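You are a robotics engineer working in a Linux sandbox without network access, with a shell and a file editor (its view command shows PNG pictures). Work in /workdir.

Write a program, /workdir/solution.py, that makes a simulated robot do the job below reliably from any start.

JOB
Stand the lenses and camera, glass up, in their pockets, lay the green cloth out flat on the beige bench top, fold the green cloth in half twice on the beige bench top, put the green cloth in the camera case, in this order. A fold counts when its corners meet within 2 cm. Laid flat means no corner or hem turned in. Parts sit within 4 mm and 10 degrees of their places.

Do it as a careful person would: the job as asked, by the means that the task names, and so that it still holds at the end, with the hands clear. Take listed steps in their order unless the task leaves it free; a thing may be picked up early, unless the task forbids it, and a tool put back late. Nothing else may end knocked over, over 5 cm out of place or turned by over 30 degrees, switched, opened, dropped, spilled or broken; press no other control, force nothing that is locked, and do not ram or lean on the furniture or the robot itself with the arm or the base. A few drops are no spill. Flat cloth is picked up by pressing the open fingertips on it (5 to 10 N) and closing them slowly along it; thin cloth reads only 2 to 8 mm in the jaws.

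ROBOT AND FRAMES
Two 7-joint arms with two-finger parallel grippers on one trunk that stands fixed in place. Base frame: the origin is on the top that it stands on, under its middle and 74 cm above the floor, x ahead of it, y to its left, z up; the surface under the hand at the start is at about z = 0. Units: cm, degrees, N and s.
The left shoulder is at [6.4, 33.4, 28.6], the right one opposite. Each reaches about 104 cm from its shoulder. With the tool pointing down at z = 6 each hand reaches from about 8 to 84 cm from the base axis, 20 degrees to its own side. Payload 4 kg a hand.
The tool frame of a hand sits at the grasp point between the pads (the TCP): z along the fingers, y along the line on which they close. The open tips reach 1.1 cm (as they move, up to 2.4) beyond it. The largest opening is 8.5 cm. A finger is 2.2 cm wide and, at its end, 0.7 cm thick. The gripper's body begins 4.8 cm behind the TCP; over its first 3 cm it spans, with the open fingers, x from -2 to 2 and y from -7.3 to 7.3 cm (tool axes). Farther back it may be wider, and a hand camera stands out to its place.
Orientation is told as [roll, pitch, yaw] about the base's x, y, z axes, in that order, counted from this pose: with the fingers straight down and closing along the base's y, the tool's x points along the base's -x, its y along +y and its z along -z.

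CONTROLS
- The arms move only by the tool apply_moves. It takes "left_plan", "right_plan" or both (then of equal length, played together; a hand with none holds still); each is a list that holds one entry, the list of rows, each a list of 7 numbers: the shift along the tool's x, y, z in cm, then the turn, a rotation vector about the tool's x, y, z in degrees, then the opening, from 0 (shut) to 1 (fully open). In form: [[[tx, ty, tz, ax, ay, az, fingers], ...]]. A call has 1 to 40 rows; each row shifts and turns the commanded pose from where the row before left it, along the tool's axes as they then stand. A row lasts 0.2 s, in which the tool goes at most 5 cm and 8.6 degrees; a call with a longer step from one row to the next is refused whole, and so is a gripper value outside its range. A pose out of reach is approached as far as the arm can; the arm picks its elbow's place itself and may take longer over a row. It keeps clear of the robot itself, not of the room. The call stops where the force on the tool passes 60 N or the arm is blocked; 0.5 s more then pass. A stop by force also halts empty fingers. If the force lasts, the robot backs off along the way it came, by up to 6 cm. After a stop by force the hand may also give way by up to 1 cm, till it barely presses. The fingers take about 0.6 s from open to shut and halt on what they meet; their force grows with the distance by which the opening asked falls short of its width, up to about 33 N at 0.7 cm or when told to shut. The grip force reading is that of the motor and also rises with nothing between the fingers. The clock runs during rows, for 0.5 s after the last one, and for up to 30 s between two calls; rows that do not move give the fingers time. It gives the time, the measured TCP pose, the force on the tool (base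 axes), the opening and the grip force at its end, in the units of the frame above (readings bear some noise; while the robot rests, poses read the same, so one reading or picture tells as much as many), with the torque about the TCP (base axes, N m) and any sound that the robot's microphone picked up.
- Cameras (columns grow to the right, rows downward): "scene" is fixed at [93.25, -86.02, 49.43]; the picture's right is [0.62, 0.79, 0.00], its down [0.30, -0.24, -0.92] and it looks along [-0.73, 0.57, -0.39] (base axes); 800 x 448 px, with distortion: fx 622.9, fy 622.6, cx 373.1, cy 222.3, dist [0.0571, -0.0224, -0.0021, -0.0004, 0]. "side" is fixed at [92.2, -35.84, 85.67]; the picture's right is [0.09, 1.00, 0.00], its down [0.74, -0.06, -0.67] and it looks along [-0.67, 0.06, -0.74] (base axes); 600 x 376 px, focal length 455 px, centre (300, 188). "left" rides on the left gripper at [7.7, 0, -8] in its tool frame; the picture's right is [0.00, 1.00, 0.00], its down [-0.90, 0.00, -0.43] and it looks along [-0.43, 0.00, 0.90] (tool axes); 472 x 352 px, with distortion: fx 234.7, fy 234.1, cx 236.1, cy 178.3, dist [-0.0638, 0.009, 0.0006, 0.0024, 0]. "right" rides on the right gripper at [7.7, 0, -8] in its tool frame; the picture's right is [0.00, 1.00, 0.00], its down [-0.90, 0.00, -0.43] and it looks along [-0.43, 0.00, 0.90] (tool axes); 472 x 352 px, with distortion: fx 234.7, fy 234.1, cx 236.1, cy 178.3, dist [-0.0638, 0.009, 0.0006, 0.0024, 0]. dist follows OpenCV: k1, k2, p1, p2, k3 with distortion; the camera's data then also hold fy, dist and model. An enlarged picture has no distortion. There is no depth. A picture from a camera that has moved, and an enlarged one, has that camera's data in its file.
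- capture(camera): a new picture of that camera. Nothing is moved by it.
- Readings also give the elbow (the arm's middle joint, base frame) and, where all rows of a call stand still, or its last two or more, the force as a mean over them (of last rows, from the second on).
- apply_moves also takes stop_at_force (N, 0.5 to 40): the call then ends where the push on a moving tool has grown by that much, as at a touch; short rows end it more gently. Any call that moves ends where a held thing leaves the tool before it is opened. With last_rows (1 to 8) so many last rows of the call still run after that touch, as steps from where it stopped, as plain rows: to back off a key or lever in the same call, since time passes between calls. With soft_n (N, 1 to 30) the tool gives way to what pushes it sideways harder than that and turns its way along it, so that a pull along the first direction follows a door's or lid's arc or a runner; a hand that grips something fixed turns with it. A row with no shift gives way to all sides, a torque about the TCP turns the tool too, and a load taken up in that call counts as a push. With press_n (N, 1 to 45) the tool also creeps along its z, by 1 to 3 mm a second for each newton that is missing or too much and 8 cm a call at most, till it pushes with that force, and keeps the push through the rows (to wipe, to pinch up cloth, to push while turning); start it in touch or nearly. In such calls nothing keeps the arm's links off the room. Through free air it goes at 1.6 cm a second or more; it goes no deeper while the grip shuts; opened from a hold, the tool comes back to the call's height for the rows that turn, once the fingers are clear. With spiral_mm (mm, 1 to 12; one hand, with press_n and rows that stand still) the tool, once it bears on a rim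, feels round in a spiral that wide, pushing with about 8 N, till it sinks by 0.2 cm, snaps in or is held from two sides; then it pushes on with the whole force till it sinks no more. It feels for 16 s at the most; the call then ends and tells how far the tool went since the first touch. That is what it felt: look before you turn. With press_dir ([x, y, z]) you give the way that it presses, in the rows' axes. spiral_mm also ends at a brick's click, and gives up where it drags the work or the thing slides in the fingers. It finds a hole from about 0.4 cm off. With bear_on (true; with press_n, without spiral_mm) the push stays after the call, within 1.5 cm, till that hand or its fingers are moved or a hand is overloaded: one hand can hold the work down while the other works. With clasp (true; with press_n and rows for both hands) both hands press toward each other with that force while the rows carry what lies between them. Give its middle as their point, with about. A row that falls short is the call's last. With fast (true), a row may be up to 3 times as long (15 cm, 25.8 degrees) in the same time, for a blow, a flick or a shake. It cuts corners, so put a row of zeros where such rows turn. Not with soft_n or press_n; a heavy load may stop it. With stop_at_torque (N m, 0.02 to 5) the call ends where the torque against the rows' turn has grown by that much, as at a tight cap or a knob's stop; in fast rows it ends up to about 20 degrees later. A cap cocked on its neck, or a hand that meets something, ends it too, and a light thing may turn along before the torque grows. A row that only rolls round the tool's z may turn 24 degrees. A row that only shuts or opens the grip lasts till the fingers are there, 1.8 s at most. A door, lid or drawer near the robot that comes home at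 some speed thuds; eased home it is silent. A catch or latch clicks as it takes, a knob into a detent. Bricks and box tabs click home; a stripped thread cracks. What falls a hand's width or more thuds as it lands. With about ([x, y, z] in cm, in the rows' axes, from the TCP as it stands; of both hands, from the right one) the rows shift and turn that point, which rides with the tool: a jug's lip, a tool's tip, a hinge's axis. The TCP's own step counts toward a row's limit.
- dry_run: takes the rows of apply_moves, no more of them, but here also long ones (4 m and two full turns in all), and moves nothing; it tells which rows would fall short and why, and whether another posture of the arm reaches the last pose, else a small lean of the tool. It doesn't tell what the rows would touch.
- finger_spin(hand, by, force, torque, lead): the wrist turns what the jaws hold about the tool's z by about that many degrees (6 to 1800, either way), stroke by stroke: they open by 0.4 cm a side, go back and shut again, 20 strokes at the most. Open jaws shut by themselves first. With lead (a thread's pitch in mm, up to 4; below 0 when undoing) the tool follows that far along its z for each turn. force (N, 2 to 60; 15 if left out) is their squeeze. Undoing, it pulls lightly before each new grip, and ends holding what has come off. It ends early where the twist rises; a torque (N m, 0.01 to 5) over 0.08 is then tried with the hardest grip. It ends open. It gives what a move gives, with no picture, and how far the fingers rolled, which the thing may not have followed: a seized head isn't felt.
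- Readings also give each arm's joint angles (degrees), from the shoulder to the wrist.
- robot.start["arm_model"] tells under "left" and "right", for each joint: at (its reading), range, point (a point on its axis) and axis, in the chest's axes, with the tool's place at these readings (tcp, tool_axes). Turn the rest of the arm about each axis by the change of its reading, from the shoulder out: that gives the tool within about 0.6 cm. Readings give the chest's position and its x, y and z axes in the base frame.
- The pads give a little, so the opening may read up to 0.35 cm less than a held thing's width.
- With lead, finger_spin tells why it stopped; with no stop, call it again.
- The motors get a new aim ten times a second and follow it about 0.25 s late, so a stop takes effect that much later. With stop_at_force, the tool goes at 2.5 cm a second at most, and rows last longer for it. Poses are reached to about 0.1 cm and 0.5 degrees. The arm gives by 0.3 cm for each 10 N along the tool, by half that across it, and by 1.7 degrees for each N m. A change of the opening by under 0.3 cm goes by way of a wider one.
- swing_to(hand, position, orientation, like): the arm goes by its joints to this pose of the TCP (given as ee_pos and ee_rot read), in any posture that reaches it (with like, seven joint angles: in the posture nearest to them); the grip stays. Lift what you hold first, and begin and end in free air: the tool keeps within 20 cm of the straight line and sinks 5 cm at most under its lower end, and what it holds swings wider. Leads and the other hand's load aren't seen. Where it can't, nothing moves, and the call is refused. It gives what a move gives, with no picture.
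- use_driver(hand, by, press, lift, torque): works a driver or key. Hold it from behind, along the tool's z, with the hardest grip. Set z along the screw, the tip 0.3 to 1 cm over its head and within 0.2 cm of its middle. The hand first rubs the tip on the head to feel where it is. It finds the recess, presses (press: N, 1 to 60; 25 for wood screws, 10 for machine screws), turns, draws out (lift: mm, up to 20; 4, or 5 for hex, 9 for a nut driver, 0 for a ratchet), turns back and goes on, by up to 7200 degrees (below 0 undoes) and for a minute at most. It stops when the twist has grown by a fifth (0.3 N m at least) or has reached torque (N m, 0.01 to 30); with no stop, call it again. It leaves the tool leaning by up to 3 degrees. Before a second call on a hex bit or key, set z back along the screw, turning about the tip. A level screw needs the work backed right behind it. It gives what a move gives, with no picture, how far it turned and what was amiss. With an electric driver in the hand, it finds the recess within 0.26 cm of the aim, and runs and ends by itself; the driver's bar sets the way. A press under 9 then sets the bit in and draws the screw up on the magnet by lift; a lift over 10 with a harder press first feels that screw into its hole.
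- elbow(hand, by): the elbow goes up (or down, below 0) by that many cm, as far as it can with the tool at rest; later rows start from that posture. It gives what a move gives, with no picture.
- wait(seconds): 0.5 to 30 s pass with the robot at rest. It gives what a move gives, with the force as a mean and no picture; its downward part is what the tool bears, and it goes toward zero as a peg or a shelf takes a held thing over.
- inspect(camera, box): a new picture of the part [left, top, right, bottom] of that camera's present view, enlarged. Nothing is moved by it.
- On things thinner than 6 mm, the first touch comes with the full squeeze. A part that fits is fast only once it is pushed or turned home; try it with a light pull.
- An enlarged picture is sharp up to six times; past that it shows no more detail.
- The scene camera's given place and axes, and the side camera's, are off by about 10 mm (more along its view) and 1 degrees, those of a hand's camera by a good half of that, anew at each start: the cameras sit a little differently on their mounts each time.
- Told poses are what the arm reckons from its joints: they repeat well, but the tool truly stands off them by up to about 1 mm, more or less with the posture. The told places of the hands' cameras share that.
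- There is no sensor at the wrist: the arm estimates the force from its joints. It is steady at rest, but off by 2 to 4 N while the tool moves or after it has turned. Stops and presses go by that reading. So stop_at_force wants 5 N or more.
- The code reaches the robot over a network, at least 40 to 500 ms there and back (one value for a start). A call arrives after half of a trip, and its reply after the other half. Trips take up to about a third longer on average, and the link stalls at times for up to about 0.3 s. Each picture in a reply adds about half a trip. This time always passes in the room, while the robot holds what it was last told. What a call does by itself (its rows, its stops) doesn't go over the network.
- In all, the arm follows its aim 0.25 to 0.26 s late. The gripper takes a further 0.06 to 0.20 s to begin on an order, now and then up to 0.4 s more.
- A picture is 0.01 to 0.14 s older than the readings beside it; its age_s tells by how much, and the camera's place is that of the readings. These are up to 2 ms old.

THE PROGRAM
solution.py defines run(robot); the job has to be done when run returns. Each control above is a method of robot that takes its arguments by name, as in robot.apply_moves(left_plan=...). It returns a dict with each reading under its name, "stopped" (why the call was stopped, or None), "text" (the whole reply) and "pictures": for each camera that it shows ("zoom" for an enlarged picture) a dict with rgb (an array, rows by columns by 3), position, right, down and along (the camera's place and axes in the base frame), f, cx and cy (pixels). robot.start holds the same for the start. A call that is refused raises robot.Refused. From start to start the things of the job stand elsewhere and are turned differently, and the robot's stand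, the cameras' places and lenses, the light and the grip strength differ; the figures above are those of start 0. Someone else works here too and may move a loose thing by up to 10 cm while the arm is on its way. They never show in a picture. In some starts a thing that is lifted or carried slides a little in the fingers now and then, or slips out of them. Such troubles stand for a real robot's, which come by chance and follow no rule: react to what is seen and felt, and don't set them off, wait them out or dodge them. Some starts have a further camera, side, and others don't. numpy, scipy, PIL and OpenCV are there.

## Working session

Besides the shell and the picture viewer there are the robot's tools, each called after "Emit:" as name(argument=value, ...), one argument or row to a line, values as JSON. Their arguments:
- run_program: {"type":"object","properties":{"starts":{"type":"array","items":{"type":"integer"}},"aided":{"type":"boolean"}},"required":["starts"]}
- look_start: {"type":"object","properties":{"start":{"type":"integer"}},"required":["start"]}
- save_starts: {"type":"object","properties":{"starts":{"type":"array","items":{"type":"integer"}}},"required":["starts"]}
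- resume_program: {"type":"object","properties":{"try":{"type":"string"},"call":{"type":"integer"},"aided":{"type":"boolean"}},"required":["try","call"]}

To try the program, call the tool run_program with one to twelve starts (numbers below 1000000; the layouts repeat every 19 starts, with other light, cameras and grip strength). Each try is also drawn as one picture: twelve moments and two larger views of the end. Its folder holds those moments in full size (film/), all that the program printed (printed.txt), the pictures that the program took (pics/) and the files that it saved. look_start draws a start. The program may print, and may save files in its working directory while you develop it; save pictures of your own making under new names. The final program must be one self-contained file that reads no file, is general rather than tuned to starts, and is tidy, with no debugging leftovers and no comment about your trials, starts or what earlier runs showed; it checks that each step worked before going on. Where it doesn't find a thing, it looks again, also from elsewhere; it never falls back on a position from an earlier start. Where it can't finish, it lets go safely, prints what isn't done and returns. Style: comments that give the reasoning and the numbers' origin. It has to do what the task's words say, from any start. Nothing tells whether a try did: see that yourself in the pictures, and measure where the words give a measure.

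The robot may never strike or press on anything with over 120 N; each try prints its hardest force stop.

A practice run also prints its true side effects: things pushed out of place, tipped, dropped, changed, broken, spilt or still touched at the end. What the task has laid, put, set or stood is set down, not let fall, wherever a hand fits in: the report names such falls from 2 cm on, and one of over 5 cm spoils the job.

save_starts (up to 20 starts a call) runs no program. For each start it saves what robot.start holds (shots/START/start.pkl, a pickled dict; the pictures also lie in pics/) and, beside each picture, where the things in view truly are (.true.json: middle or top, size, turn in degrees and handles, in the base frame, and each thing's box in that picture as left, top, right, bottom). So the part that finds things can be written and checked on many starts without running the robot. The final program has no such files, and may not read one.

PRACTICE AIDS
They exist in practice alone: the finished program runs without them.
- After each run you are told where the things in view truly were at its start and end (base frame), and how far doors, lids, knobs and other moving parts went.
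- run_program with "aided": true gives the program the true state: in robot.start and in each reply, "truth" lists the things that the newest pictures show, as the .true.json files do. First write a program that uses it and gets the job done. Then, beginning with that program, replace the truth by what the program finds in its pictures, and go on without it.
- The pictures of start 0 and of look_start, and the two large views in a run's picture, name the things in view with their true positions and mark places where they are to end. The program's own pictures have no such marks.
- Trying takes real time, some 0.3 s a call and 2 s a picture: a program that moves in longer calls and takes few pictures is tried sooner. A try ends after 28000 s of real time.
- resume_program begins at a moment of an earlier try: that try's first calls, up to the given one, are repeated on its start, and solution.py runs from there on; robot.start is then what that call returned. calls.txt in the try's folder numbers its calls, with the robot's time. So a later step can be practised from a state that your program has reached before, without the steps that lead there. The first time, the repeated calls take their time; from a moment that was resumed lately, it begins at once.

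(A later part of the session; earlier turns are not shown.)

```bash
cd /workdir && cat src/e_scene.py && cat dev/hook.py dev/exp6.py dev/exp7.py dev/dv.py dev/u1.py dev/u5.py dev/sum.py
```

```text
# ---------------------------------------------------------------- what stands where

class Relief:
    """The heights of everything on the bench, on a raster."""

    LOW, HIGH, STEP = np.array([-15.0, -100.0]), np.array([95.0, 100.0]), 0.2

    def __init__(self, case, parts):
        grid = plane_grid(self.LOW, self.HIGH, self.STEP, 0)
        self.heights = case.height(grid).astype(np.float32)
        for part in sorted(parts, key=lambda part: np.vstack(part.bodies())[:, 2].max()):
            corners = np.vstack(part.bodies())
            cv2.fillConvexPoly(self.heights, cv2.convexHull(self.cells(corners)[:, ::-1].copy()),
                               corners[:, 2].max())
        self.wall_y = case.board.origin[1] + 63  # on the left, at the bench's end
        self.widened = {}

    def cells(self, points):
        cells = np.round((points[..., :2] - self.LOW) / self.STEP).astype(np.int32)
        return np.clip(cells, 0, np.array(self.heights.shape, np.int32) - 1)

    def room(self, points, margin):
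        """How far the lowest of these points is above whatever stands within margin of it."""
        if margin not in self.widened:
            size = 2 * round(margin / self.STEP) + 1
            self.widened[margin] = cv2.dilate(self.heights,
                                              cv2.getStructuringElement(cv2.MORPH_ELLIPSE, (size, size)))
        return (points[:, 2] - self.widened[margin][tuple(self.cells(points).T)]).min()

    def cramped(self, points):
        """Whether any of these points comes near the wall, the trunk or an arm's column."""
        columns = np.array([np.zeros(3), *map(shoulder, HANDS)])
        return points[:, 1].max() > self.wall_y - 3 or length((points[:, None] - columns)[..., :2]).min() < 8


def posed(points, pose):
    return pose[0] + points @ pose[1].T


def raised(pose, by):
    return pose[0] + by * UP, pose[1]


def low_way(hand, start, end, points, relief, spare):
    """Poses from start to above end, just so high that these points, which ride with the tool,
    pass spare cm over and beside everything. The way bends round the arm's own column."""
    poses = between(hand, start, end, np.linspace(0, 1, 41))
    spokes = np.array([at_height(p - WRIST * axes[:, 2] - shoulder(hand), 0) for p, axes in poses])
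    lack = np.maximum(min(length(spokes[0]), length(spokes[-1]), 32) - length(spokes), 0)
    poses = [(p + push, axes) for (p, axes), push in zip(poses, lack[:, None] * unit(spokes))]
    needed = [pose[0][2] + spare - relief.room(posed(points, pose), spare) for pose in poses]
    level = max((z for z, (p, _) in zip(needed, poses) if z > p[2]), default=0)
    return [(at_height(p, max(p[2], z)), axes)
            for z, (p, axes) in zip([level] * 6 + needed[-1:], poses[::8] + poses[-1:])]


class Scene:
    """What is known of the bench, and the ways across it."""

    def __init__(self, rig):
        self.rig = rig
        self.case = None
        self.parts = {}

    def relief(self, without=None):
        return Relief(self.case, [part for name, part in self.parts.items() if name != without])

    def travel(self, hand, pose, opening=FULL_OPENING):
        """Takes the empty hand to a pose, or as far above it as clears everything by 1.6 cm."""
        rig = self.rig
        if length(rig.pose(hand)[0] - pose[0]) + length(turn_between(rig.pose(hand)[1], pose[1])) < 1:
            return
        points = np.vstack([hand_skin(opening), hand_skin(round(rig.width(hand), 1))])
        relief = self.relief()
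        p, axes = rig.pose(hand)
        way = [(p, axes)]
        if axes[2, 0] > 0.5 and axes[:, 2] @ unit(at_height(p - shoulder(hand), 0)) > 0.6:
            # A wrist that is bent back comes forward the way it went.
            way += low_way(hand, way[0], easy_pose(hand, p, tool_axes(easy_yaw(hand, p))), points, relief, 1.6)
        way += low_way(hand, way[-1], pose, points, relief, 1.6)
        rig.glide({hand: way[1:2] + [(*step, opening) for step in way[2:]]}, rest=1)
        rig.raise_elbow(hand)

    def park(self, hand):
        """Takes a hand to its own side, out of the other's way and sight."""
        y = self.case.origin[1]
        p = np.array([33, max(y + 50, 40) if hand == "left" else min(y - 45, -35), 36.0])
        self.travel(hand, (p, tool_axes(easy_yaw(hand, p))))

    def look_at(self, hand, target, distance, slant=0.0, toward=0.0, twist=0.0, points=None):
        self.travel(hand, viewpoint(hand, target, distance, slant, toward, twist))
        return self.rig.look(hand, points)

    def get_bearings(self):
        """Unwinds the wrists, finds the case, and calibrates each hand's camera on its foam."""
        rig = self.rig
        rig.swing("right", np.array([40, -45, 40.0]), tool_axes(180))
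        rig.swing("left", np.array([43, 12, 40.0]), tool_axes(180))
        self.case = self.search_case("left")
        for hand in ("right", "left"):
            self.park(OTHER[hand])
            for _ in range(3):
                if self.calibrate(hand):
                    break
                self.case = self.search_case(hand)
            else:
                raise Trouble(f"the {hand} camera's pictures of the case don't agree")

    def search_case(self, hand):
        first = 12 if self.case is None else self.case.origin[1]
        for y in (first, first - 15, first + 15):
            self.rig.glide({hand: [easy_pose(hand, np.array([43, y, 37.6]), tool_axes(180))]}, rest=1)
            case = find_case(self.rig.look(hand))
            if case:
                return case
        raise Trouble("the case isn't to be seen")

    def calibrate(self, hand):
        rig, strip = self.rig, self.case.strip()
        outward = bearing(strip.mean(axis=0) - shoulder(hand))
        views, pad_views = [], []
        for way in ((25, 22, outward + 90, -70), (34, 0, 0, 0), (25, 22, outward - 90, 70)):
            self.travel(hand, viewpoint(hand, strip.mean(axis=0), *way), 4.0)
            views.append(rig.look(hand, strip))
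            pad_views.append(rig.look(hand, posed(box_points([0, 0, 0.5], [1.2, 3.8, 2.0]), rig.pose(hand))))
        rig.mount[hand][:] = 0
        case, share = fit_case(views, [find_strip(view, self.case) for view in views],
                               mounts=[rig.mount[hand]], pad_views=pad_views)
        print("calibrated", hand, case.pose, share, rig.mount[hand])
        if share < 0.6:
            rig.mount[hand][:] = 0
            return False
        self.case = case
        return True

    def seat(self, name):
        """The part as it stands in its pocket."""
        return Part(name, self.case.pocket(name) + SHAPES[name][1] / 2 * UP, self.case.axes)

    def seated(self, name):
        """Whether the part was last seen in its pocket, inside the job's 4 mm and 10 degrees."""
        part = self.parts.get(name)
        return part is not None and length(part.middle - self.seat(name).middle) < 0.35 and part.tilt < 8

    def follow_case(self, case):
        """Takes a new measure of the case; what sits in its pockets has gone along."""
        seated = list(filter(self.seated, SHAPES))
        case.board = self.case.board
        self.case = case
        self.parts.update({name: self.seat(name) for name in seated})

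    def measure_case(self, hand):
        """Finds the case again from above, also if it was moved. The grip stays."""
        rig = self.rig
        for enough in (0.87, 0.8, 0.7):  # the long sides alone make up 0.77
            strip = self.case.strip()
            self.travel(hand, viewpoint(hand, strip.mean(axis=0), 27, 15, 180), rig.opening[hand])
            view = rig.look(hand, strip)
            case, share = max((fit_case([view], [guess], self.parts.values())
                               for guess in (self.case, find_strip(view, self.case))), key=lambda fit: fit[1])
            print("case", case.pose, share)
            if share > enough:
                return self.follow_case(case)
            self.follow_case(self.search_case(hand))
        raise Trouble("the pockets aren't to be seen")

    def check_pockets(self, hand):
        """Measures the parts believed to be in their pockets, and forgets those that aren't there."""
        self.rig.move({hand: [(*raised(self.rig.pose(hand), 2), FULL_OPENING)]})
        self.measure_case(hand)
        for name in list(filter(self.seated, SHAPES)):
            seat = self.seat(name)
            view = self.rig.look(hand, box_points(seat.middle + UP, 3.0))
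            # Held upright and at the seat's height, one that leans or stands high shows off to one side.
            self.parts[name], share = refit_part(
                seat, view, self.hiding(view, seat),
                lambda part: 10 * np.r_[part.middle[2] - seat.middle[2], 2 * part.axis[:2]],
                all_round(0.15), (0.15, 0.12))
            print("pocket", name, self.parts[name].middle - seat.middle, self.parts[name].tilt, share)
            if share < 0.72 or not self.seated(name):
                del self.parts[name]

    def hiding(self, view, part):
        """A mask of where the fingers, nearer parts or a pocket's walls hide this part."""
        distance = length(part.middle - view.eye)
        mask = view.fingers() | view.cover(
            body for other in self.parts.values() for body in other.bodies()
            if other.name != part.name and length(other.middle - view.eye) < distance)
        if within(self.case.to_own(part.middle), *Case.FOAM):
            points = part.to_base(1.15 * skin(part.name, 0.3)[0])
            if points[:, 2].min() < Case.FOAM_Z - 1:
                mask |= 1 - view.cover([points[points[:, 2] > Case.FOAM_Z + 0.3]])
        return mask

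# ---- dev instrumentation
import time as _t, pickle as _pk
np.set_printoptions(precision=2,suppress=True,linewidth=200)
_T0=_t.time(); _N=[0]; _TR={}; _V=[0]
def log(*a):
    with open('log.txt','a') as f: f.write(' '.join(str(x) for x in a)+'\n')
print=log
_call=Rig.call
def _c(self,name,**k):
    try: r=_call(self,name,**k)
    except Trouble as e:
        log('   ! REFUSED',e); raise
    _N[0]+=1
    for t in r.get('truth',[]):
        if 'centre' in t: _TR[t['name']]=t
    if name not in('capture','inspect','dry_run'):
        hs=[h for h in HANDS if h+'_plan' in k or k.get('hand')==h]
        log('   #%d %.0fs/%.0f %s'%(_N[0],self.state['clock'],_t.time()-_T0,name[:5]),*['%s %s F%s w%.2f g%.0f el%s'%(h[0],np.round(self.pose(h)[0],2),np.round(self.force(h)),self.width(h),self.state[h+'_gripper_force'],np.round(self.state[h+'_elbow'])) for h in hs],(r['stopped'] or '')[:110],*[l for l in r['text'].split('\n') if not l.startswith(('left','right','clock','chest','stopped'))])
    return r
Rig.call=_c
_look=Rig.look
def _l(self,hand,points=None):
    v=_look(self,hand,points); _V[0]+=1; v.n=_V[0]
    pic=dict(next(iter(self.state['pictures'].values())))
    cv2.imwrite('v%03d.png'%v.n,pic.pop('rgb')[:,:,::-1])
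    with open('views.pkl','ab') as f: _pk.dump(dict(n=v.n,pic=pic,hand=hand,pose={h:self.pose(h) for h in HANDS},width={h:self.width(h) for h in HANDS},mount=self.mount[hand].copy(),truth=dict(_TR),call=_N[0]),f)
    log('   view',v.n,hand,'#%d'%_N[0])
    return v
Rig.look=_l
def snap(rig,cam='side'):
    if cam in rig.robot.start['pictures']: rig.call('capture',camera=cam)
def cl():
    t=_TR.get('green cloth')
    if t: log('CLOTH',t['own_corners'],t['top_z'],t['lies_open'],{k:v for k,v in t.items() if k not in('name','centre','corners','own_corners','top_z','lies_open')} or '')
    return t
_LAY={0: [27.1, -67.5], 1: [28.1, -77.1], 2: [24.6, -73.0], 3: [23.2, -37.6], 4: [26.1, -71.9], 5: [21.8, -78.6], 6: [28.1, -74.6], 7: [28.6, -42.7], 8: [22.5, -44.7], 9: [24.8, -38.3], 10: [24.9, -75.2], 11: [27.0, -72.6], 12: [28.9, -43.8], 13: [28.2, -78.8], 14: [22.5, -39.7], 15: [24.3, -77.2], 16: [18.4, -73.6], 17: [23.0, -74.4], 18: [18.5, -43.6]}
def layout():
    c=_TR['green cloth']['centre'][:2]
    return min(_LAY,key=lambda k:length(np.subtract(_LAY[k],c)))

class X(Folding):
    def hanging(self):
        self.rig.call('capture',camera='scene'); cl()
    def look(self,name,d=47):
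        o=self.survey(d); cl(); c,g=o.corners()
        log('SURVEY',name,'area %.0f'%o.area,c[:,:2].round(1).tolist(),'gaps',g,'sides',length(c-np.roll(c,-1,0)),'wav %.2f'%o.waviness(c))
        return o,c,g
def run(robot):
    import traceback
    try: go(robot)
    except Exception: log('EXC',traceback.format_exc())
def go(robot):
    for t in robot.start.get('truth',[]):
        if 'centre' in t: _TR[t['name']]=t
    rig=Rig(robot); scene=Scene(rig); scene.get_bearings(); f=X(scene); F=f.fingers
    scene.park('left'); f.find_edge(); log('edge',f.edge_x)
    o,c,g=f.look('heap',40)
    i=layout()%12
    f.CORNER_BITE=(2.0,2.5,3.0)[i%3]; f.HEM_INSET=(1.8,3.0)[i%2]; R1=(3.0,4.0)[i//2%2]
    F2,R2,T=[('a',4,2),('a',6,4),('c',4,2),('b',5,3),('a',4,4),('c',4,3),('a',6,2),('b',7,1),('c',4,4),('a',5,1),('b',4,2),('a',3,3)][i]
    log('VARIANT',f.CORNER_BITE,f.HEM_INSET,R1,F2,R2,T)
    shakes=lays=0
    while True:
        try:
            if o.area>950 and g[2:].max()<3.5 and 30<length(c[2]-c[3])<37:
                if lays and (lays>1 or o.area>1185 and g.max()<1.5): break
                lays+=1; f.lay_by_hem(o); name='flat'
            else:
                shakes+=1
                if shakes>2: return
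                f.shake_out(o); name='rough'
        except Trouble as t:
            log('Looking again',t); f.put_down(); name='trouble'
        o,c,g=f.look(name)
    for k in range(4): rig.look('right',box_points(c[k],[5,5,0]))
    f.fold(o,((c[0]+c[3])/2,(c[1]+c[2])/2),R1,2.2,39,-30 if F2!='b' else 0)
    o,c,g=f.look('fold1',40)
    ends=((c[0]+c[1])/2,(c[2]+c[3])/2); u=unit(ends[1]-ends[0]); out=f.edge_x+5
    def one(axes,hang,y,end_x,z=0):
        t=F.tip('right'); a=rig.pose('right')[1]
        F.carry({'right':[(at_height(t,hang+3+z),a),((out,y,hang+3+z),axes)]},rest=2); f.hanging()
        F.carry({'right':[((out,y,7+z),axes),((f.edge_x,y,5+z),axes),((end_x+6,y,3.5+z),axes),((end_x,y,1.8+z/2),axes)]})
        F.release(['right'],180)
    if F2=='a': f.fold(o,ends,R2,2.2,37)
    if F2=='c':
        F.take(o,{'left':ridge_pinch(ends[0]+2*u,bearing(u)+90,R2),'right':edge_pinch(ends[1],bearing(-u),2.8)})
        f.draw_in(f.squared(),16,2.7,37); F.release(HANDS,180)
    if F2=='b':
        F.take(o,{'right':ridge_pinch(c.mean(0),bearing(u)+90,R2)})
        one(tool_axes(90),15.5,f.left_y-10,37)
    f.middle=np.array([44,f.left_y-9.5,0])
    o,c,g=f.look('fold2',28)
    u=unit(c[1]-c[0]); inward=bearing(u)+90; bay=scene.case.to_base([3.4,0,1.3]); mid=o.beside((c[0]+c[1])/2).place
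    if T in (1,3):
        scene.park('left')
        F.take(o,{'right':ridge_pinch(mid+1.3*heading(inward),bearing(u),4.0) if T==1 else edge_pinch(mid,inward,2.0)})
        one(turn(UP,-inward)@rig.pose('right')[1],16.5,bay[1],bay[0]-6.5,3)
    else:
        P={h:o.beside(c[k]+SIDE[h]*2.3*u).place for h,k in (('left',0),('right',1))}
        F.take(o,{h:edge_pinch(P[h],inward,2.0) if T==2 else ridge_pinch(P[h]+2.9*heading(inward),inward,4.0) for h in HANDS})
        ax=f.squared(); span=length(F.tip('left')-F.tip('right'))
        F.carry({h:[(at_height(F.tip(h),22),rig.pose(h)[1]),((out,bay[1]+SIDE[h]*span/2,22),ax[h])] for h in HANDS},rest=2); f.hanging()
        F.carry({h:[((x,bay[1]+SIDE[h]*span/2,z),ax[h]) for x,z in ((out,10),(f.edge_x,8),(bay[0],6.5),(bay[0]-6.5,3.3))] for h in HANDS})
        F.release(HANDS,0)
    scene.park('left'); f.see('right',bay,30); cl(); log('END')

class X(Folding):
    ROUNDS=9
    def hanging(self):
        self.rig.call('capture',camera='scene'); cl()
    def judge(self,o):
        s=Folding.judge(self,o); cl(); c,g=o.corners()
        log('SURVEY',self.last,'->',s,'area %.0f'%o.area,'gaps',g,'sides',length(c-np.roll(c,-1,0)),'wav %.2f'%o.waviness(c),c[:,:2].round(1).tolist())
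        if s==0 and self.last in('quarter','pack'): raise SystemExit
        return s
    last='heap'
def _w(n):
    def f(self,*a):
        self.last=n; return getattr(Folding,n)(self,*a)
    setattr(X,n,f)
for n in 'shake_out lay_again halve quarter pack put_down'.split(): _w(n)
def run(robot):
    import traceback
    try: go(robot)
    except SystemExit: pass
    except Exception: log('EXC',traceback.format_exc())
def go(robot):
    for t in robot.start.get('truth',[]):
        if 'centre' in t: _TR[t['name']]=t
    rig=Rig(robot); scene=Scene(rig); scene.get_bearings(); f=X(scene)
    rig.call('capture',camera='scene'); i=layout()%12
    f.CORNER_BITE=(1.6,1.9,2.2)[i%3]
    f.F2,f.R2,f.SPINE_INSET=[('a',6.5,2.2),('b',7,0),('a',6.5,4.2),('b',6,0)][i%4]
    f.T=(2,2,1,2, 1,1,2,1, 2,2,1,1)[i]
    log('VARIANT',f.CORNER_BITE,f.F2,f.R2,f.SPINE_INSET,f.T)
    f.run(); log('END',f.stage)
import sys,pickle,glob,os
sys.path.insert(0,'/workdir/dev')
for f in sorted(glob.glob('/workdir/src/*.py')): exec(compile(open(f).read(),f,'exec'))
from mont import mont
np.set_printoptions(precision=2,suppress=True,linewidth=200)
def views(run):
    run=glob.glob('/workdir/runs/'+run)[0]; out={}; M={h:np.zeros(6) for h in HANDS}
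    with open(run+'/views.pkl','rb') as f:
        while 1:
            try: d=pickle.load(f)
            except EOFError: break
            d['pic']['rgb']=cv2.imread(run+'/v%03d.png'%d['n'])[:,:,::-1]
            M[d['hand']][:]=d['mount']
            v=View(d['pic'],M[d['hand']],d['pose'][d['hand']],d['width'][d['hand']]); v.d=d; v.n=d['n']; v.truth=d['truth']; out[d['n']]=v
    return out
S6=(3,4,6,7,8,9,10,13,15,16,17,18)
def cal6(s):
    V=views(f'006_start{s}'); cy=V[10].truth['camera case']['centre'][1]
    for ns,pv in (((18,19,21),20),((10,11,13),12)):
        vs=[V[n] for n in ns]; c,e=fit_case(vs,[find_strip(v,Case(36.5,cy,0)) for v in vs],[V[pv].mount],[V[pv]])
    return V,c,e
def ortho(v,c,half,s=10,z=0,img=None):
    X,Y=np.meshgrid(np.arange(-half,half,1/s)+c[0],np.arange(-half,half,1/s)+c[1],indexing='ij')
    uv=v.pixels(np.dstack([X,Y,X*0+z])).astype(np.float32)
    return cv2.remap(v.rgb[:,:,::-1] if img is None else img,uv[...,0],uv[...,1],cv2.INTER_LINEAR)
def dots(im,uv,col=(0,0,255),k=1,r=1):
    for q in np.reshape(uv,(-1,2)):
        if np.all(np.abs(q)<3000): cv2.circle(im,tuple(np.round(((q+.5)*k-.5)*16).astype(int).tolist()),int(16*r),col,-1,cv2.LINE_AA,4)
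# montage of the views before a given log key, with true corners
from dv import *
import re
key=sys.argv[1]; half=float(sys.argv[2]); ims=[]
for s in map(int,sys.argv[4:]):
    V=views(f'{sys.argv[3]}_start{s}'); L=open(f'/workdir/runs/{sys.argv[3]}_start{s}/log.txt').read().split('\n')
    for l in L:
        m=re.match(r'\s+view (\d+)',l)
        if m: n=int(m[1])
        if l.startswith(key):
            v=V[n]; t=v.truth['green cloth']; c=t['centre']; sc=125/half; im=ortho(v,c,half,sc); im=np.clip(im*(200/np.percentile(im,90)),0,255).astype(np.uint8)
            for q in t['own_corners']: dots(im,[(q[1]-c[1]+half)*sc,(q[0]-c[0]+half)*sc],r=1.5)
            a=re.search(r'angle=np.float64\((\d+)',l)
            cv2.putText(im,f'{s} v{n} {a[1] if a else ""}',(3,12),0,0.45,(255,0,0),1); ims.append(im)
mont(ims,'/workdir/dev/m.png',6,250,250)
# fold 2: hanging picture + result
from dv import *
import re
ims=[]
for s in map(int,sys.argv[2:]):
    d=f'/workdir/runs/{sys.argv[1]}_start{s}'; V=views(d.split('/')[-1]); L=open(d+'/log.txt').read().split('\n')
    k=[i for i,l in enumerate(L) if re.match(r'SURVEY \w+ -> 2',l)][-1]
    calls=[l.split()[-1] for l in open(d+'/calls.txt')]
    nsc=sum(1 for i,l in enumerate(L) if l.startswith('CLOTH') and not L[i+1].startswith('SURVEY') and i>k)
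    im=cv2.imread(sorted(glob.glob(d+'/pics/*scene.png'))[-nsc]).astype(float); g=(im[...,1]-im[...,2])/(im[...,1]+im[...,2]+20)>0.15; g&=im[...,1]>im[...,0]*1.15
    y,x=[int(np.median(a)) for a in np.nonzero(g)]; im=cv2.getRectSubPix(im.astype(np.uint8),(240,240),(x,y-20)); im=np.clip(im*(230/np.percentile(im,85)),0,255).astype(np.uint8)
    cv2.putText(im,str(s),(3,12),0,0.45,(0,0,255),1); ims.append(im)
    r=np.zeros((9,9,3),np.uint8)
    for l in L[k+1:]:
        m=re.match(r'\s+view (\d+)',l)
        if m: n=int(m[1])
        if l.startswith('SURVEY'):
            v=V[n]; t=v.truth['green cloth']; c=t['centre']; half=14; sc=125/half; r=ortho(v,c,half,sc); r=np.clip(r*(200/np.percentile(r,90)),0,255).astype(np.uint8)
            for q in t['own_corners']: dots(r,[(q[1]-c[1]+half)*sc,(q[0]-c[0]+half)*sc],r=1.5)
            break
    ims.append(r)
mont(ims,'/workdir/dev/m.png',6,250,250)
import sys,re,glob
for d in sorted(glob.glob(f'/workdir/runs/{sys.argv[1]}_start*'),key=lambda d:int(d.split('start')[1])):
    s=d.split('start')[1]
    if len(sys.argv)>2 and s not in sys.argv[2:]: continue
    out=[]; op=''
    for l in open(d+'/log.txt'):
        if l.startswith('VARIANT'): out.append(l[8:].strip()+' ::')
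        if l.startswith('CLOTH'): op=l.split(']]')[1].split()[1]
        if l.startswith('Looking'): out.append('!'+l[15:48].strip())
        if l.startswith(('tail','apex')): out.append(l[0]+re.search(r'angle=np.float64\((\d+)',l)[1])
        if l.startswith('stretched'): out.append('s%.0f'%float(l.split()[1]))
        if l.startswith('regrip'): out.append('^')
        if l.startswith('pinch'): w=l.split(); out.append(w[1][0].upper()+('' if float(w[3])>14 else '(%d)'%float(w[3])) if float(w[2])>0.04 else w[1][0])
        if l.startswith('SURVEY'): w=l.split(); out.append(f'[{w[1][:4]}>{w[3]} {op}]')
        if l.startswith(('EXC','END')): out.append(l[:12].strip())
    print(s,' '.join(out))
```

```bash
cd /workdir && sed -n 1,80p src/b_case.py && grep -n "lay_by_hem" -A22 dev/h_cloth_011.py | sed -n 1,90p
```

```text
# ---------------------------------------------------------------- measuring in pictures

def sample(image, pixels):
    """The image's values at these pixels, interpolated."""
    flat = pixels.reshape(-1, pixels.shape[-2], 2).astype(np.float32)
    values = cv2.remap(image, flat, None, cv2.INTER_LINEAR, borderMode=cv2.BORDER_REPLICATE)
    return values.reshape(pixels.shape[:-1] + image.shape[2:])


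def plane_grid(low, high, step, z):
    x, y = np.meshgrid(*(np.arange(low[k], high[k], step) for k in (0, 1)), indexing="ij")
    return np.dstack([x, y, np.full_like(x, z)])


def find_edges(view, points, tangents, reach, falling=False):
    """Looks up to reach cm to both sides of a model's edge points for the picture's edge. Gives
    its pixels, the normals and weights. With falling, only an edge counts that is dark on the
    right of the tangent as seen from the camera."""
    pixels = view.pixels(points)
    along = unit(view.pixels(points + 0.01 * tangents) - pixels)
    normals = np.c_[-along[:, 1], along[:, 0]]
    span = max(reach * view.focal[0] / length(points.mean(axis=0) - view.eye), 2.0)
    steps = np.arange(-np.ceil(span), np.ceil(span) + 0.25, 0.5)
    profile = sample(view.smooth, pixels[:, None] + steps[:, None] * normals[:, None])
    change = (profile[:, :-4] - profile[:, 4:]) / profile.max(axis=1, keepdims=True)
    change = change[..., 0] if falling else length(change)
    steps = steps[2:-2]
    best = np.argmax((change * np.exp(-0.7 * (steps / span) ** 2))[:, 1:-1], axis=1) + 1
    before, peak, after = (change[np.arange(len(best)), best + k] for k in (-1, 0, 1))
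    fine = np.clip(0.25 * (after - before) / np.maximum(2 * peak - before - after, 1e-6), -0.5, 0.5)
    weights = np.clip(peak / 0.15 - 0.15, 0, 1) * view.inside(pixels)
    return pixels + (steps[best] + fine)[:, None] * normals, normals, weights


def find_pads(view):
    """The edges of the hand's own pads, wherever the camera's error has put them."""
    image = np.log(view.smooth[..., 2])
    points, tangents = view.pad_outline()
    along = unit(view.pixels(points + 0.01 * tangents) - view.pixels(points))
    across = 2.5 * np.c_[-along[:, 1], along[:, 0]]
    shifts = np.mgrid[-1.4:1.4:0.08, -1.4:1.4:0.08, -2.5:2.5:0.25].reshape(3, -1).T @ view.axes.T
    pixels = view.pixels(points + shifts[:, None])
    contrast = np.minimum(sample(image, pixels - across) - sample(image, pixels + across), 0.6)
    return find_edges(view, points + shifts[contrast.sum(axis=1).argmax()], tangents, 0.12, True)


def edge_errors(view, points, found):
    """How far (cm) the points show from the edges found for them."""
    pixels, normals, weights = found
    scale = length(points - view.eye) / view.focal[0]
    return ((view.pixels(points) - pixels) * normals).sum(axis=1) * weights * scale


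def settle(errors, values, pull, scale, rounds=6):
    """Gauss-Newton on errors(values), distrusting errors well over scale; pull weighs each
    value's own distance from zero against them."""
    for _ in range(rounds):
        now = errors(values)
        slopes = np.array([errors(values + 0.01 * step) - now for step in np.eye(len(values))]) / 0.01
        trust = 1 / (1 + (now / max(scale, 2 * np.median(np.abs(now)))) ** 2)
        values = values - np.linalg.solve((slopes * trust) @ slopes.T + np.diag(pull ** 2 + 1e-9),
                                          slopes @ (trust * now) + pull ** 2 * values)
    return values


def rectangle(low, high, step):
    """Points and tangents anticlockwise round a rectangle in the plane z = 0."""
    corners = np.array([[low[0], low[1], 0], [high[0], low[1], 0],
                        [high[0], high[1], 0], [low[0], high[1], 0]], float)
    points, tangents = [], []
    for a, b in zip(corners, np.roll(corners, -1, axis=0)):
        count = max(int(length(b - a) / step), 1)
        points.append(a + np.outer((np.arange(count) + 0.5) / count, b - a))
        tangents.append(np.tile(unit(b - a), (count, 1)))
    return np.vstack(points), np.vstack(tangents)


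def within(points, low, high, margin=0.0):
150:    def lay_by_hem(self, outline):
151-        """Lays the cloth again, held by its far hem, which the last laying left straight."""
152-        corners, gaps = outline.corners()
153-        hem = corners[FAR_RIGHT] - corners[FAR_LEFT]
154-        # The fingers keep off a corner or side that is turned in, or they would crease it so.
155-        insets = self.HEM_INSET + np.maximum(1.4 * gaps - 0.7, 0) + max(CLOTH - 0.7 - length(hem), 0)
156-        self.fingers.take(outline, {
157-            hand: edge_pinch(outline.beside(corners[k] + SIDE[hand] * insets[k] * unit(hem)).place,
158-                             bearing(hem) - 90, self.HEM_BITE)
159-            for hand, k in (("left", FAR_LEFT), ("right", FAR_RIGHT))})
160-        end_x = self.edge_x - 1.2 - CLOTH + self.HEM_BITE
161-        self.draw_in(self.squared(), CLOTH - self.HEM_BITE, insets[FAR_LEFT], end_x)
162-        self.fingers.release(HANDS, 180)
163-        self.middle = np.array([self.edge_x - 1.2 - CLOTH / 2, self.left_y - CLOTH / 2, 0])
164-
165-    def fold(self, outline, ends, opening, inset, end_x, swerve=0):
166-        """Lifts the line between these two points of the outline, the left hand's first. Both
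167-        halves then hang from it, corner to corner, and are laid down together."""
168-        line = ends[1] - ends[0]
169-        self.fingers.take(outline, {hand: ridge_pinch(end + SIDE[hand] * inset * unit(line), bearing(line) + 90, opening)
170-                                    for hand, end in zip(HANDS, ends)})
171-        self.draw_in(self.squared(), (CLOTH - opening) / 2, inset + 0.5, end_x, swerve=swerve)
172-        self.middle = at_height(sum(map(self.fingers.tip, HANDS)) / 2 + (CLOTH / 4 - opening / 2) * heading(swerve), 0)
```

```bash
cd /workdir && export OMP_NUM_THREADS=1 && python3 dev/sum.py 012; python3 dev/sum.py 011 2>&1 | tail -12; sed -n 80,130p src/b_case.py
```

```text
19 1.6 a 6.5 2.2 2 :: [heap>0 0.27] R t97 l l l ^ l !the left hand gets no hold of the [put_>0 0.3] R t78 t56 t61 l L !the cloth has slipped out. [put_>0 0.27] R t102 L s34 a110 !the lowest point wasn't the next [put_>0 0.37] R t98 L s39 a111 !the lowest point wasn't the next [put_>0 0.57] R t107 L s39 a114 !the lowest point wasn't the next [put_>0 0.29] r R t123 t95 t99 L a105 r ^ ^ r r r !the right hand gets no hold of th [put_>0 0.42] ^ R t114 t115 L s39 a112 r R s33 [shak>1 0.99] L R [halv>2 0.51] L(3) R END 2
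20 1.9 b 7 0 2 :: [heap>0 0.23] R t102 t86 t88 l l ^ ^ l l !the left hand gets no hold of the [put_>0 0.28] R t121 t95 l L a108 R !stopped in row 14 (left hand): th [put_>0 0.33] R t120 L s39 a122 R !stopped in row 10 (right hand): t [put_>0 0.35] R t100 l L s39 !stopped in row 20 (left hand): th [put_>0 0.39] R t81 t79 l l l l !the left hand gets no hold of the [put_>0 0.23] R t131 t96 t73 !the cloth's tail isn't to be seen [put_>0 0.28] R t72 t86 L a107 R s32 [shak>0 0.84] L ^ r R s30 [lay_>0 0.96] L R s31 END 0
21 2.2 a 6.5 4.2 1 :: [heap>0 0.25] R t51 t57 L s39 a110 R s31 [shak>1 0.97] L R [halv>2 0.5] L R [quar>0 0.15]
22 1.6 b 6 0 2 :: [heap>0 0.22] R t97 l ^ l l l !the left hand gets no hold of the [put_>0 0.25] R t92 t94 l L s39 a110 !the lowest point wasn't the next [put_>0 0.26] ^ R t112 t104 l l l l !the left hand gets no hold of the [put_>0 0.26] R t74 t134 t130 L a112 R s32 [shak>0 0.9] L r R !stopped in row 9 (left hand): the [put_>0 0.53] R t103 L s39 a118 R s33 [shak>1 1.0] L R [halv>2 0.51] R(7) [quar>0 0.26]
23 1.9 a 6.5 2.2 1 :: [heap>0 0.22] R t96 l l L s39 a107 R !stopped in row 12 (left hand): th [put_>0 0.38] R t96 t95 L s39 !stopped in row 21 (left hand): th [put_>0 0.36] R t90 t89 L s39 a101 !the lowest point wasn't the next [put_>0 0.34] r R t95 t91 t88 l L a110 R s32 [shak>1 0.98] L R [halv>2 0.51] L R [quar>3 0.25] R [pack>4 0.25] END 4
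24 2.2 b 7 0 1 :: [heap>0 0.19] R t97 l ^ l l L s39 a100 R s30 [shak>0 0.84] R t108 L s39 a102 R s26 [shak>0 0.81] R t105 L s39 a97 R s29 [shak>0 0.8] !the cloth can't be reached there. [put_>0 0.8] !the cloth can't be reached there. [put_>0 0.8] R t102 t100 ^ L s39 a113 R s31 [shak>0 0.84] !the cloth can't be reached there. [put_>0 0.84] !the cloth can't be reached there. [put_>0 0.84] R t77 L s39 a111 R s28 END 0
25 1.6 a 6.5 4.2 2 :: [heap>0 0.22] R t86 t81 l l l l !the left hand gets no hold of the [put_>0 0.27] R t108 t95 t95 l l l l !the left hand gets no hold of the [put_>0 0.25] R t109 t101 l l l L a106 R s31 [shak>1 0.99] L R [halv>2 0.5] !the left hand fell short of its a [put_>2 0.5] !the left hand fell short of its a [put_>2 0.5] R t101 l L s30 a99 r R s26 [shak>0 0.91] l l l l !the left hand gets no hold of the [put_>0 0.91] !the cloth can't be reached there. END 0
26 1.9 b 6 0 1 :: [heap>0 0.26] R t94 L s39 a110 R s32 [shak>0 0.95] L r r R s32 [lay_>0 0.91] L R s32 [lay_>0 0.88] R t97 l l l L s39 a115 R s32 [shak>0 0.92] L R !stopped in row 14 (right hand): t [put_>0 0.5] ^ R t103 L s39 a112 R s32 [shak>0 0.84] L R s30 [lay_>0 0.97] l l L R s31 [lay_>0 0.81] R t122 L s39 a102 R !stopped in row 17 (right hand): t END 0
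27 2.2 a 6.5 2.2 2 :: [heap>0 0.24] R t63 t74 ^ L s39 a109 R s32 [shak>0 0.92] L ^ r ^ r ^ R s30 [lay_>0 0.9] ^ ^ l ^ L R s27 [lay_>0 0.82] R(5) t122 ^ L s39 a115 R s32 [shak>0 0.88] ^ L ^ R s31 [lay_>0 0.91] L R s30 [lay_>0 0.86] ^ R t100 L s39 a112 ^ R s33 [shak>0 0.93] L ^ R s30 [lay_>0 0.92] ^ L R s30 END 0
28 1.6 b 7 0 2 :: [heap>0 0.28] R t105 t94 l l l l !the left hand gets no hold of the [put_>0 0.28] R t95 t96 l l l ^ L s39 a105 ^ R s32 [shak>1 0.98] L R [halv>2 0.51] ^ R [quar>0 0.27]
29 1.9 a 6.5 4.2 1 :: [heap>0 0.24] R t71 t78 ^ l l ^ l ^ L s39 a104 ^ R s29 [shak>0 0.92] !the cloth can't be reached there. [put_>0 0.92] !the cloth can't be reached there. [put_>0 0.92] R t89 ^ ^ l ^ ^ l l ^ l !the left hand gets no hold of the [put_>0 0.24] R t96 t97 ^ L s39 a103 R s32 [shak>1 0.98] L R [halv>2 0.51] L R(6) [quar>0 0.13]
30 2.2 b 6 0 1 :: [heap>0 0.24] R t59 t68 L s39 a109 R s32 [shak>0 0.9] !the cloth can't be reached there. [put_>0 0.9] !the cloth can't be reached there. [put_>0 0.9] ^ R t111 L s39 a95 !the cloth isn't where it was. [put_>0 0.37] R t70 t111 t108 ^ L a102 ^ R s32 [shak>0 0.45] R t94 L s39 a109 R s31 [shak>0 0.92] L R s33 [lay_>1 1.0] L R [halv>2 0.5] R END 2
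Traceback (most recent call last):
  File "/workdir/dev/sum.py", line 13, in <module>
    if l.startswith('pinch'): w=l.split(); out.append(w[1][0].upper()+('' if float(w[3])>14 else '(%d)'%float(w[3])) if float(w[2])>0.04 else w[1][0])
                                                                             ~~~~~^^^^^^
ValueError: could not convert string to float: '['
def within(points, low, high, margin=0.0):
    return np.all((points[..., :2] > np.subtract(low, margin))
                  & (points[..., :2] < np.add(high, margin)), axis=-1)


# ---------------------------------------------------------------- the case

class Case:
    """The case on its board. Its own axes start on the bench under its middle, with x from the
    foam strip toward the open bay. The sizes were measured in enlarged pictures."""

    BOARD = (-16.5, -12.0), (16.5, 21.0)
    RIM = (-15.3, -11.4), (15.3, 11.4)
    FOAM = (-15.05, -11.15), (-8.2, 11.15)
    BAY = (-8.2, -11.15), (15.05, 11.15)
    BOARD_Z, BAY_Z, POCKET_Z, FOAM_Z, RIM_Z = 0.9, 1.3, 1.7, 3.3, 3.5
    POCKET_X = -11.6
    POCKET_Y = {"silver lens": -8.4, "black lens": -2.8, "gold lens": 2.8, "blue camera": 8.4}

    def __init__(self, x, y, yaw):
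        self.pose = np.array([x, y, yaw], float)
        self.origin = np.array([x, y, 0.0])
        self.axes = turn(UP, yaw)
        self.board = self  # the case is loose; if it slides, the board keeps its first axes

    def to_base(self, points):
        return self.origin + np.asarray(points, float) @ self.axes.T

    def to_own(self, points):
        return (np.asarray(points, float) - self.origin) @ self.axes

    def pocket(self, name):
        return self.to_base([self.POCKET_X, self.POCKET_Y[name], self.POCKET_Z])

    def strip(self):
        return self.to_base(box_points([self.POCKET_X, 0, self.FOAM_Z], [5.0, 12.5, 0]))

    def in_pockets(self, own, margin):
        silver, black, gold, camera = (own[..., :2] - (self.POCKET_X, y) for y in self.POCKET_Y.values())
        return ((length(silver) < 1.85 + margin) | (length(black) < 1.5 + margin)
                | (length(gold) < 1.2 + margin) | within(camera, (-2.15, -1.55), (2.15, 1.55), margin))

    def height(self, points, margin=0.0):
        """The height of what stands under these points, with everything margin cm wider."""
        own = self.to_own(points)
        return np.select([within(own, *self.BAY, -margin), self.in_pockets(own, -margin),
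                          within(own, *self.FOAM, -margin), within(own, *self.RIM, margin),
                          within(self.board.to_own(points), *self.BOARD, margin)],
                         [self.BAY_Z, self.POCKET_Z, self.FOAM_Z, self.RIM_Z, self.BOARD_Z], 0.0)

    def darkness(self, points):
```

```bash
cd /workdir && grep -n "SURVEY halve" -B6 -A32 runs/012_start21/log.txt | cut -c1-330; ls runs/012_start21 runs/012_start21/film
```

```text
116-   #91 234s/831 apply l [ 38.87 -26.66   4.26] F[-0.  3.  0.] w4.01 g0 el[28.  1. 45.] r [ 24.17 -52.85   4.35] F[ 1.  2. -2.] w4.01 g0 el[ 23. -47.  65.] 
117-   #92 236s/834 apply l [ 36.7  -25.39  13.22] F[2. 0. 1.] w4.01 g0 el[26.  3. 51.] r [ 21.94 -51.54  13.36] F[-0. -1. -3.] w4.01 g0 el[ 14. -39.  69.] 
118-   #93 240s/840 apply l [40.13  7.53 29.91] F[ 0. -1.  1.] w8.52 g0 el[16. 26. 69.] 
119-   #94 246s/848 apply r [ 39.47 -46.    30.02] F[ 1. -1.  0.] w8.52 g0 el[ 11. -36.  70.] 
120-   view 25 right #95
121-CLOTH [[53.2, -32.9, 0.7], [33.3, -61.6, 0.1], [36.1, -63.0, 0.1], [53.6, -32.5, 0.9]] 2.2 0.5 
122:SURVEY halve -> 2 area 633 gaps [0.42 0.06 0.35 0.08] sides [35.18 17.17 35.49 17.6 ] wav 0.87 [[38.3, -23.6], [20.9, -54.1], [35.6, -63.1], [53.5, -32.4]]
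123-take {'left': Pinch(spot=array([ 33.25, -41.  ,   0.  ]), way=59.228306055440314, opening=6.5, at_edge=False, goal=(array([ 37.  , -28.71,   1.8 ]), 0)), 'right': Pinch(spot=array([ 42.69, -46.62,   0.  ]), way=59.228306055440314, opening=6.5, at_edge=False, goal=(array([ 37.  , -39.69,   1.8 ]), 0))} 48.18975603266052 [(arr
124-   #96 250s/854 apply r [ 42.42 -46.46   6.98] F[2. 1. 1.] w6.53 g0 el[ 30. -43.  62.] 
125-   view 26 right #97
126-shift_in [ 0.  -0.1 -0. ] 0.63 243.24
127-   #98 257s/863 apply l [ 33.35 -40.9    6.83] F[ 0. -2.  2.] w6.48 g0 el[20. -5. 40.] 
128-   #99 258s/866 elbow l [ 33.33 -40.9    6.85] F[ 0. -1.  1.] w6.48 g0 el[19. -5. 41.] 
129-   view 27 left #100
130-shift_in [ 0.1  0.  -0. ] 4.71 251.58
131-   #101 260s/872 apply l [ 33.46 -41.04   2.66] F[ 2. -0.  0.] w6.48 g0 el[19. -5. 39.] 
132-   #102 262s/882 apply l [ 33.5  -41.2    2.17] F[2. 2. 8.] w6.55 g2 el[19. -6. 39.] 
133-   #103 267s/915 apply l [ 33.3  -41.2    2.79] F[ 2. -1.  8.] w0.24 g35 el[19. -5. 39.] 
134-   #104 268s/920 apply l [ 33.27 -40.9    3.39] F[ 2. -2. -2.] w0.24 g35 el[19. -5. 40.] 
135-pinch left 0.24 35.2 [ 33.99 -41.32   1.13]
136-   #105 270s/928 apply r [ 42.36 -46.53   2.6 ] F[ 0.  1. -1.] w6.53 g0 el[ 32. -44.  60.] 
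137-   #106 272s/941 apply r [ 42.45 -46.55   2.11] F[-0.  3.  8.] w6.60 g3 el[ 33. -44.  59.] 
138-   #107 277s/973 apply r [ 42.6  -46.69   2.75] F[2. 1. 7.] w0.96 g30 el[ 32. -44.  60.] 
139-   #108 278s/980 apply r [ 42.47 -46.63   3.7 ] F[ 2. -1. -1.] w0.67 g14 el[ 32. -44.  60.] 
140-pinch right 0.67 14.4 [ 42.04 -46.37   1.35]
141-   #109 287s/1065 apply l [ 45.99 -35.11  18.81] F[ 4. -4.  4.] w0.29 g35 el[16.  4. 57.] r [ 51.89 -43.58  18.8 ] F[-3.  5. -2.] w0.31 g7 el[ 29. -39.  63.] 
142-   #110 291s/1110 apply l [ 61.58 -27.8   19.46] F[-0. -6.  2.] w0.24 g35 el[29.  7. 52.] r [ 62.52 -37.92  19.38] F[ 1.  2. -2.] w0.36 g9 el[ 34. -36.  60.] 
143-CLOTH [[58.4, -34.5, 6.5], [55.9, -39.3, 14.3], [55.2, -40.1, 13.6], [61.0, -36.7, 4.4]] 21.2 0.09 
144-   #112 295s/1156 apply l [ 36.91 -27.67   4.  ] F[-0. -8.  2.] w0.24 g36 el[20.  3. 54.] r [ 36.93 -38.21   4.31] F[ 4.  7. -3.] w0.36 g9 el[ 27. -40.  64.] 
145-   #113 298s/1177 apply l [ 36.77 -27.86   4.28] F[2. 0. 0.] w4.03 g0 el[20.  3. 54.] r [ 37.09 -38.11   4.19] F[1. 0. 0.] w4.03 g0 el[ 27. -40.  64.] 
146-   #114 300s/1192 apply l [ 34.36 -27.28  12.38] F[2. 0. 0.] w4.03 g0 el[16.  7. 60.] r [ 34.27 -38.5   13.45] F[-0.  0. -1.] w4.03 g0 el[ 18. -37.  69.] 
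147-   #115 306s/1199 apply l [40.12  7.55 29.92] F[ 0.  0. -0.] w8.52 g0 el[15. 24. 69.] 
148-   #116 310s/1204 apply r [ 39.26 -33.34  20.57] F[ 0. -1.  1.] w8.47 g0 el[  9. -34.  70.] 
149-   view 28 right #117
150-   #118 313s/1209 apply r [ 38.37 -32.35  36.83] F[ 2. -0.  1.] w8.47 g0 el[  6. -34.  71.] 
151-   view 29 right #119
152-CLOTH [[40.2, -33.9, 0.1], [24.9, -36.6, 0.8], [24.2, -38.3, 0.3], [42.9, -34.4, 0.1]] 6.3 0.15 
153-SURVEY quarter -> 0 area 179 gaps [1.23 2.63 0.13 0.99] sides [15.84 10.99 15.97  9.21] wav 7.38 [[29.7, -22.5], [21.7, -36.2], [31.7, -40.8], [38.1, -26.2]]
runs/012_start21:
calls.txt
film
film.png
log.txt
pics
printed.txt
solution.py
v001.png
v002.png
v003.png
v004.png
v005.png
v006.png
v007.png
v008.png
v009.png
v010.png
v011.png
v012.png
v013.png
v014.png
v015.png
v016.png
v017.png
v018.png
v019.png
v020.png
v021.png
v022.png
v023.png
v024.png
v025.png
v026.png
v027.png
v028.png
v029.png
views.pkl

runs/012_start21/film:
00_0s.png
01_23s.png
02_48s.png
03_65s.png
04_82s.png
05_104s.png
06_130s.png
07_165s.png
08_192s.png
09_227s.png
10_287s.png
11_314s.png
```

```bash
cd /workdir/dev && export OMP_NUM_THREADS=1 && python3 u5.py 012 21 22 23 28 29 && for s in 22 28 30; do grep -n "SURVEY halve" -A22 ../runs/012_start$s/log.txt | cut -c1-200; done
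```

```text
378:SURVEY halve -> 2 area 632 gaps [0.43 0.3  0.43 0.44] sides [35.32 18.04 35.87 17.95] wav 0.61 [[37.1, -16.9], [36.4, -52.2], [54.4, -52.9], [55.0, -17.0]]
379-take {'right': Pinch(spot=array([ 45.75, -34.75,   0.  ]), way=88.77780706614986, opening=6, at_edge=False, goal=None)} 1.470265950917744 [(array([ 0., -0.,  0.]), 178.77780706614988)]
380-   #285 589s/2099 apply r [ 45.57 -34.77   6.83] F[ 2.  2. -1.] w6.04 g0 el[ 28. -40.  64.] 
381-   view 54 right #286
382-shift_in [ 0.  0. -0.] 0.0 209.87
383-   #287 590s/2103 apply r [ 45.74 -34.75   2.57] F[ 3.  0. -0.] w6.04 g0 el[ 32. -39.  61.] 
384-   #288 592s/2111 apply r [ 45.8  -34.71   2.03] F[2. 0. 6.] w6.07 g2 el[ 32. -39.  61.] 
385-   #289 597s/2138 apply r [ 45.85 -34.64   2.6 ] F[2. 2. 7.] w0.92 g25 el[ 32. -39.  61.] 
386-   #290 597s/2143 apply r [ 45.67 -34.8    3.57] F[ 2. -0. -2.] w0.26 g8 el[ 31. -39.  62.] 
387-pinch right 0.26 7.7 [ 45.67 -34.8    1.17]
388-   #291 602s/2171 apply r [ 62.68 -26.51  21.97] F[-1. -2.  1.] w0.26 g8 el[ 32. -30.  61.] 
389-CLOTH [[61.6, -32.2, 0.8], [63.1, -32.3, 3.5], [63.9, -34.0, 4.8], [59.7, -32.0, 2.2]] 21.1 0.08 
390-   #293 606s/2201 apply r [ 38.08 -26.61   4.2 ] F[2. 1. 1.] w0.26 g8 el[ 27. -28.  65.] 
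391-   #294 608s/2206 apply r [ 38.05 -26.62   4.19] F[ 1.  1. -0.] w3.99 g0 el[ 27. -28.  65.] 
392-   #295 610s/2209 apply r [ 35.67 -26.55  13.27] F[ 1. -1. -1.] w3.99 g0 el[ 17. -30.  69.] 
393-   #296 614s/2213 apply r [ 36.7  -26.57  19.95] F[ 2. -0. -1.] w8.51 g0 el[  5. -34.  71.] 
394-   view 55 right #297
395-CLOTH [[55.9, -31.4, 0.1], [53.2, -34.3, 0.6], [52.4, -34.8, 0.1], [54.7, -32.4, 0.1]] 3.2 0.26 
396-SURVEY quarter -> 0 area 325 gaps [0.82 0.94 0.11 0.36] sides [17.08 20.46 12.22 19.46] wav 2.48 [[36.1, -18.7], [36.1, -35.8], [56.1, -31.6], [55.6, -19.4]]
197:SURVEY halve -> 2 area 639 gaps [0.26 0.54 0.56 0.58] sides [35.12 18.09 36.68 18.09] wav 0.60 [[36.7, -17.2], [36.7, -52.3], [54.7, -53.3], [54.8, -16.6]]
198-take {'right': Pinch(spot=array([ 45.73, -34.87,   0.  ]), way=89.44842270650723, opening=7, at_edge=False, goal=None)} 1.4884444233232916 [(array([ 0., -0.,  0.]), 179.44842270650724)]
199-   #152 320s/1167 apply r [ 45.67 -34.77   6.52] F[-1. -3.  1.] w7.00 g0 el[ 29. -37.  64.] 
200-   view 32 right #153
201-shift_in [ 0.  0. -0.] 0.0 218.1
202-   #154 322s/1170 apply r [ 45.78 -34.82   2.34] F[-2. -3.  1.] w7.00 g0 el[ 32. -36.  61.] 
203-   #155 324s/1177 apply r [ 45.8  -34.81   1.76] F[-2. -3.  8.] w7.04 g2 el[ 32. -36.  61.] 
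204-   #156 328s/1199 apply r [ 45.9  -34.95   2.57] F[-3. -4.  9.] w0.33 g9 el[ 32. -36.  62.] 
205-regrip 0.33 9.0
206-   #157 330s/1209 apply r [ 45.9  -34.96   2.59] F[-3. -3.  2.] w0.24 g44 el[ 32. -36.  62.] 
207-   #158 330s/1213 apply r [ 45.74 -34.89   3.48] F[-2. -4. -1.] w0.24 g44 el[ 31. -37.  62.] 
208-pinch right 0.24 44.1 [ 45.72 -34.89   1.08]
209-   #159 335s/1242 apply r [ 62.4  -26.47  21.38] F[-2.  1.  2.] w0.24 g44 el[ 32. -26.  61.] 
210-CLOTH [[62.9, -33.9, 4.2], [63.3, -31.8, 3.9], [63.5, -32.4, 0.7], [63.5, -32.3, 1.6]] 20.7 0.07 
211-   #161 339s/1270 apply r [ 37.9  -26.44   4.27] F[ 0. -2.  2.] w0.24 g43 el[ 27. -26.  65.] 
212-   #162 341s/1277 apply r [ 37.9  -26.44   4.26] F[-0. -0.  1.] w4.00 g0 el[ 27. -26.  65.] 
213-   #163 343s/1282 apply r [ 35.47 -26.49  13.28] F[-1. -2.  1.] w3.96 g0 el[ 16. -28.  69.] 
214-   #164 347s/1286 apply r [ 36.63 -26.41  19.97] F[-1. -1. -2.] w8.51 g0 el[  5. -34.  71.] 
215-   view 33 right #165
216-CLOTH [[51.0, -35.8, 0.2], [51.7, -35.3, 0.1], [55.0, -34.6, 0.1], [54.2, -34.0, 0.2]] 3.2 0.27 
217-SURVEY quarter -> 0 area 344 gaps [0.17 0.15 0.41 0.35] sides [17.34 20.16 15.7  19.3 ] wav 1.21 [[35.8, -17.9], [35.4, -35.2], [55.5, -34.6], [55.1, -18.9]]
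345:SURVEY halve -> 2 area 637 gaps [0.57 0.28 0.75 0.79] sides [35.48 18.04 36.44 17.86] wav 0.64 [[37.0, -24.2], [36.2, -59.6], [54.2, -60.4], [54.8, -24.0]]
346-take {'right': Pinch(spot=array([ 45.55, -42.06,   0.  ]), way=88.92137156582245, opening=6, at_edge=False, goal=None)} 1.4290876768266285 [(array([ 0., -0.,  0.]), 178.92137156582245)]
347-   #255 697s/2321 apply r [ 45.38 -42.12   6.77] F[-1. -0.  0.] w6.03 g0 el[ 27. -47.  62.] 
348-   #256 698s/2322 elbow r [ 45.38 -42.13   6.8 ] F[-0.  0.  0.] w6.03 g0 el[ 27. -44.  63.] 
349-   view 53 right #257
350-shift_in [ 0.  0. -0.] 0.0 210.15
351-   #258 701s/2328 apply r [ 45.54 -41.99   2.61] F[-1.  1.  1.] w6.03 g0 el[ 30. -44.  61.] 
352-   #259 703s/2336 apply r [ 45.63 -42.     2.01] F[-3.  1. 10.] w6.11 g2 el[ 31. -44.  61.] 
353-   #260 708s/2362 apply r [ 45.74 -41.88   2.59] F[-2.  3. 10.] w0.96 g30 el[ 30. -44.  61.] 
354-   #261 709s/2369 apply r [ 45.63 -42.     3.48] F[-1.  2.  1.] w0.47 g15 el[ 30. -44.  62.] 
355-pinch right 0.47 14.7 [ 45.63 -42.01   1.08]
356-   #262 715s/2403 apply r [ 62.32 -34.06  21.98] F[-0. -1. -0.] w0.23 g33 el[ 32. -34.  62.] 
357-CLOTH [[61.7, -41.4, 5.2], [62.8, -41.0, 4.0], [62.2, -40.7, 1.2], [60.3, -38.2, 4.1]] 21.3 0.08 
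358-   #264 720s/2441 apply r [ 38.09 -33.95   4.13] F[0. 1. 1.] w0.23 g32 el[ 28. -34.  65.] 
359-   #265 722s/2451 apply r [ 38.1  -33.95   4.11] F[0. 1. 0.] w4.03 g0 el[ 28. -34.  65.] 
360-   #266 724s/2455 apply r [ 35.56 -33.92  13.18] F[ 1. -0.  2.] w4.03 g0 el[ 17. -34.  69.] 
361-END 2
```

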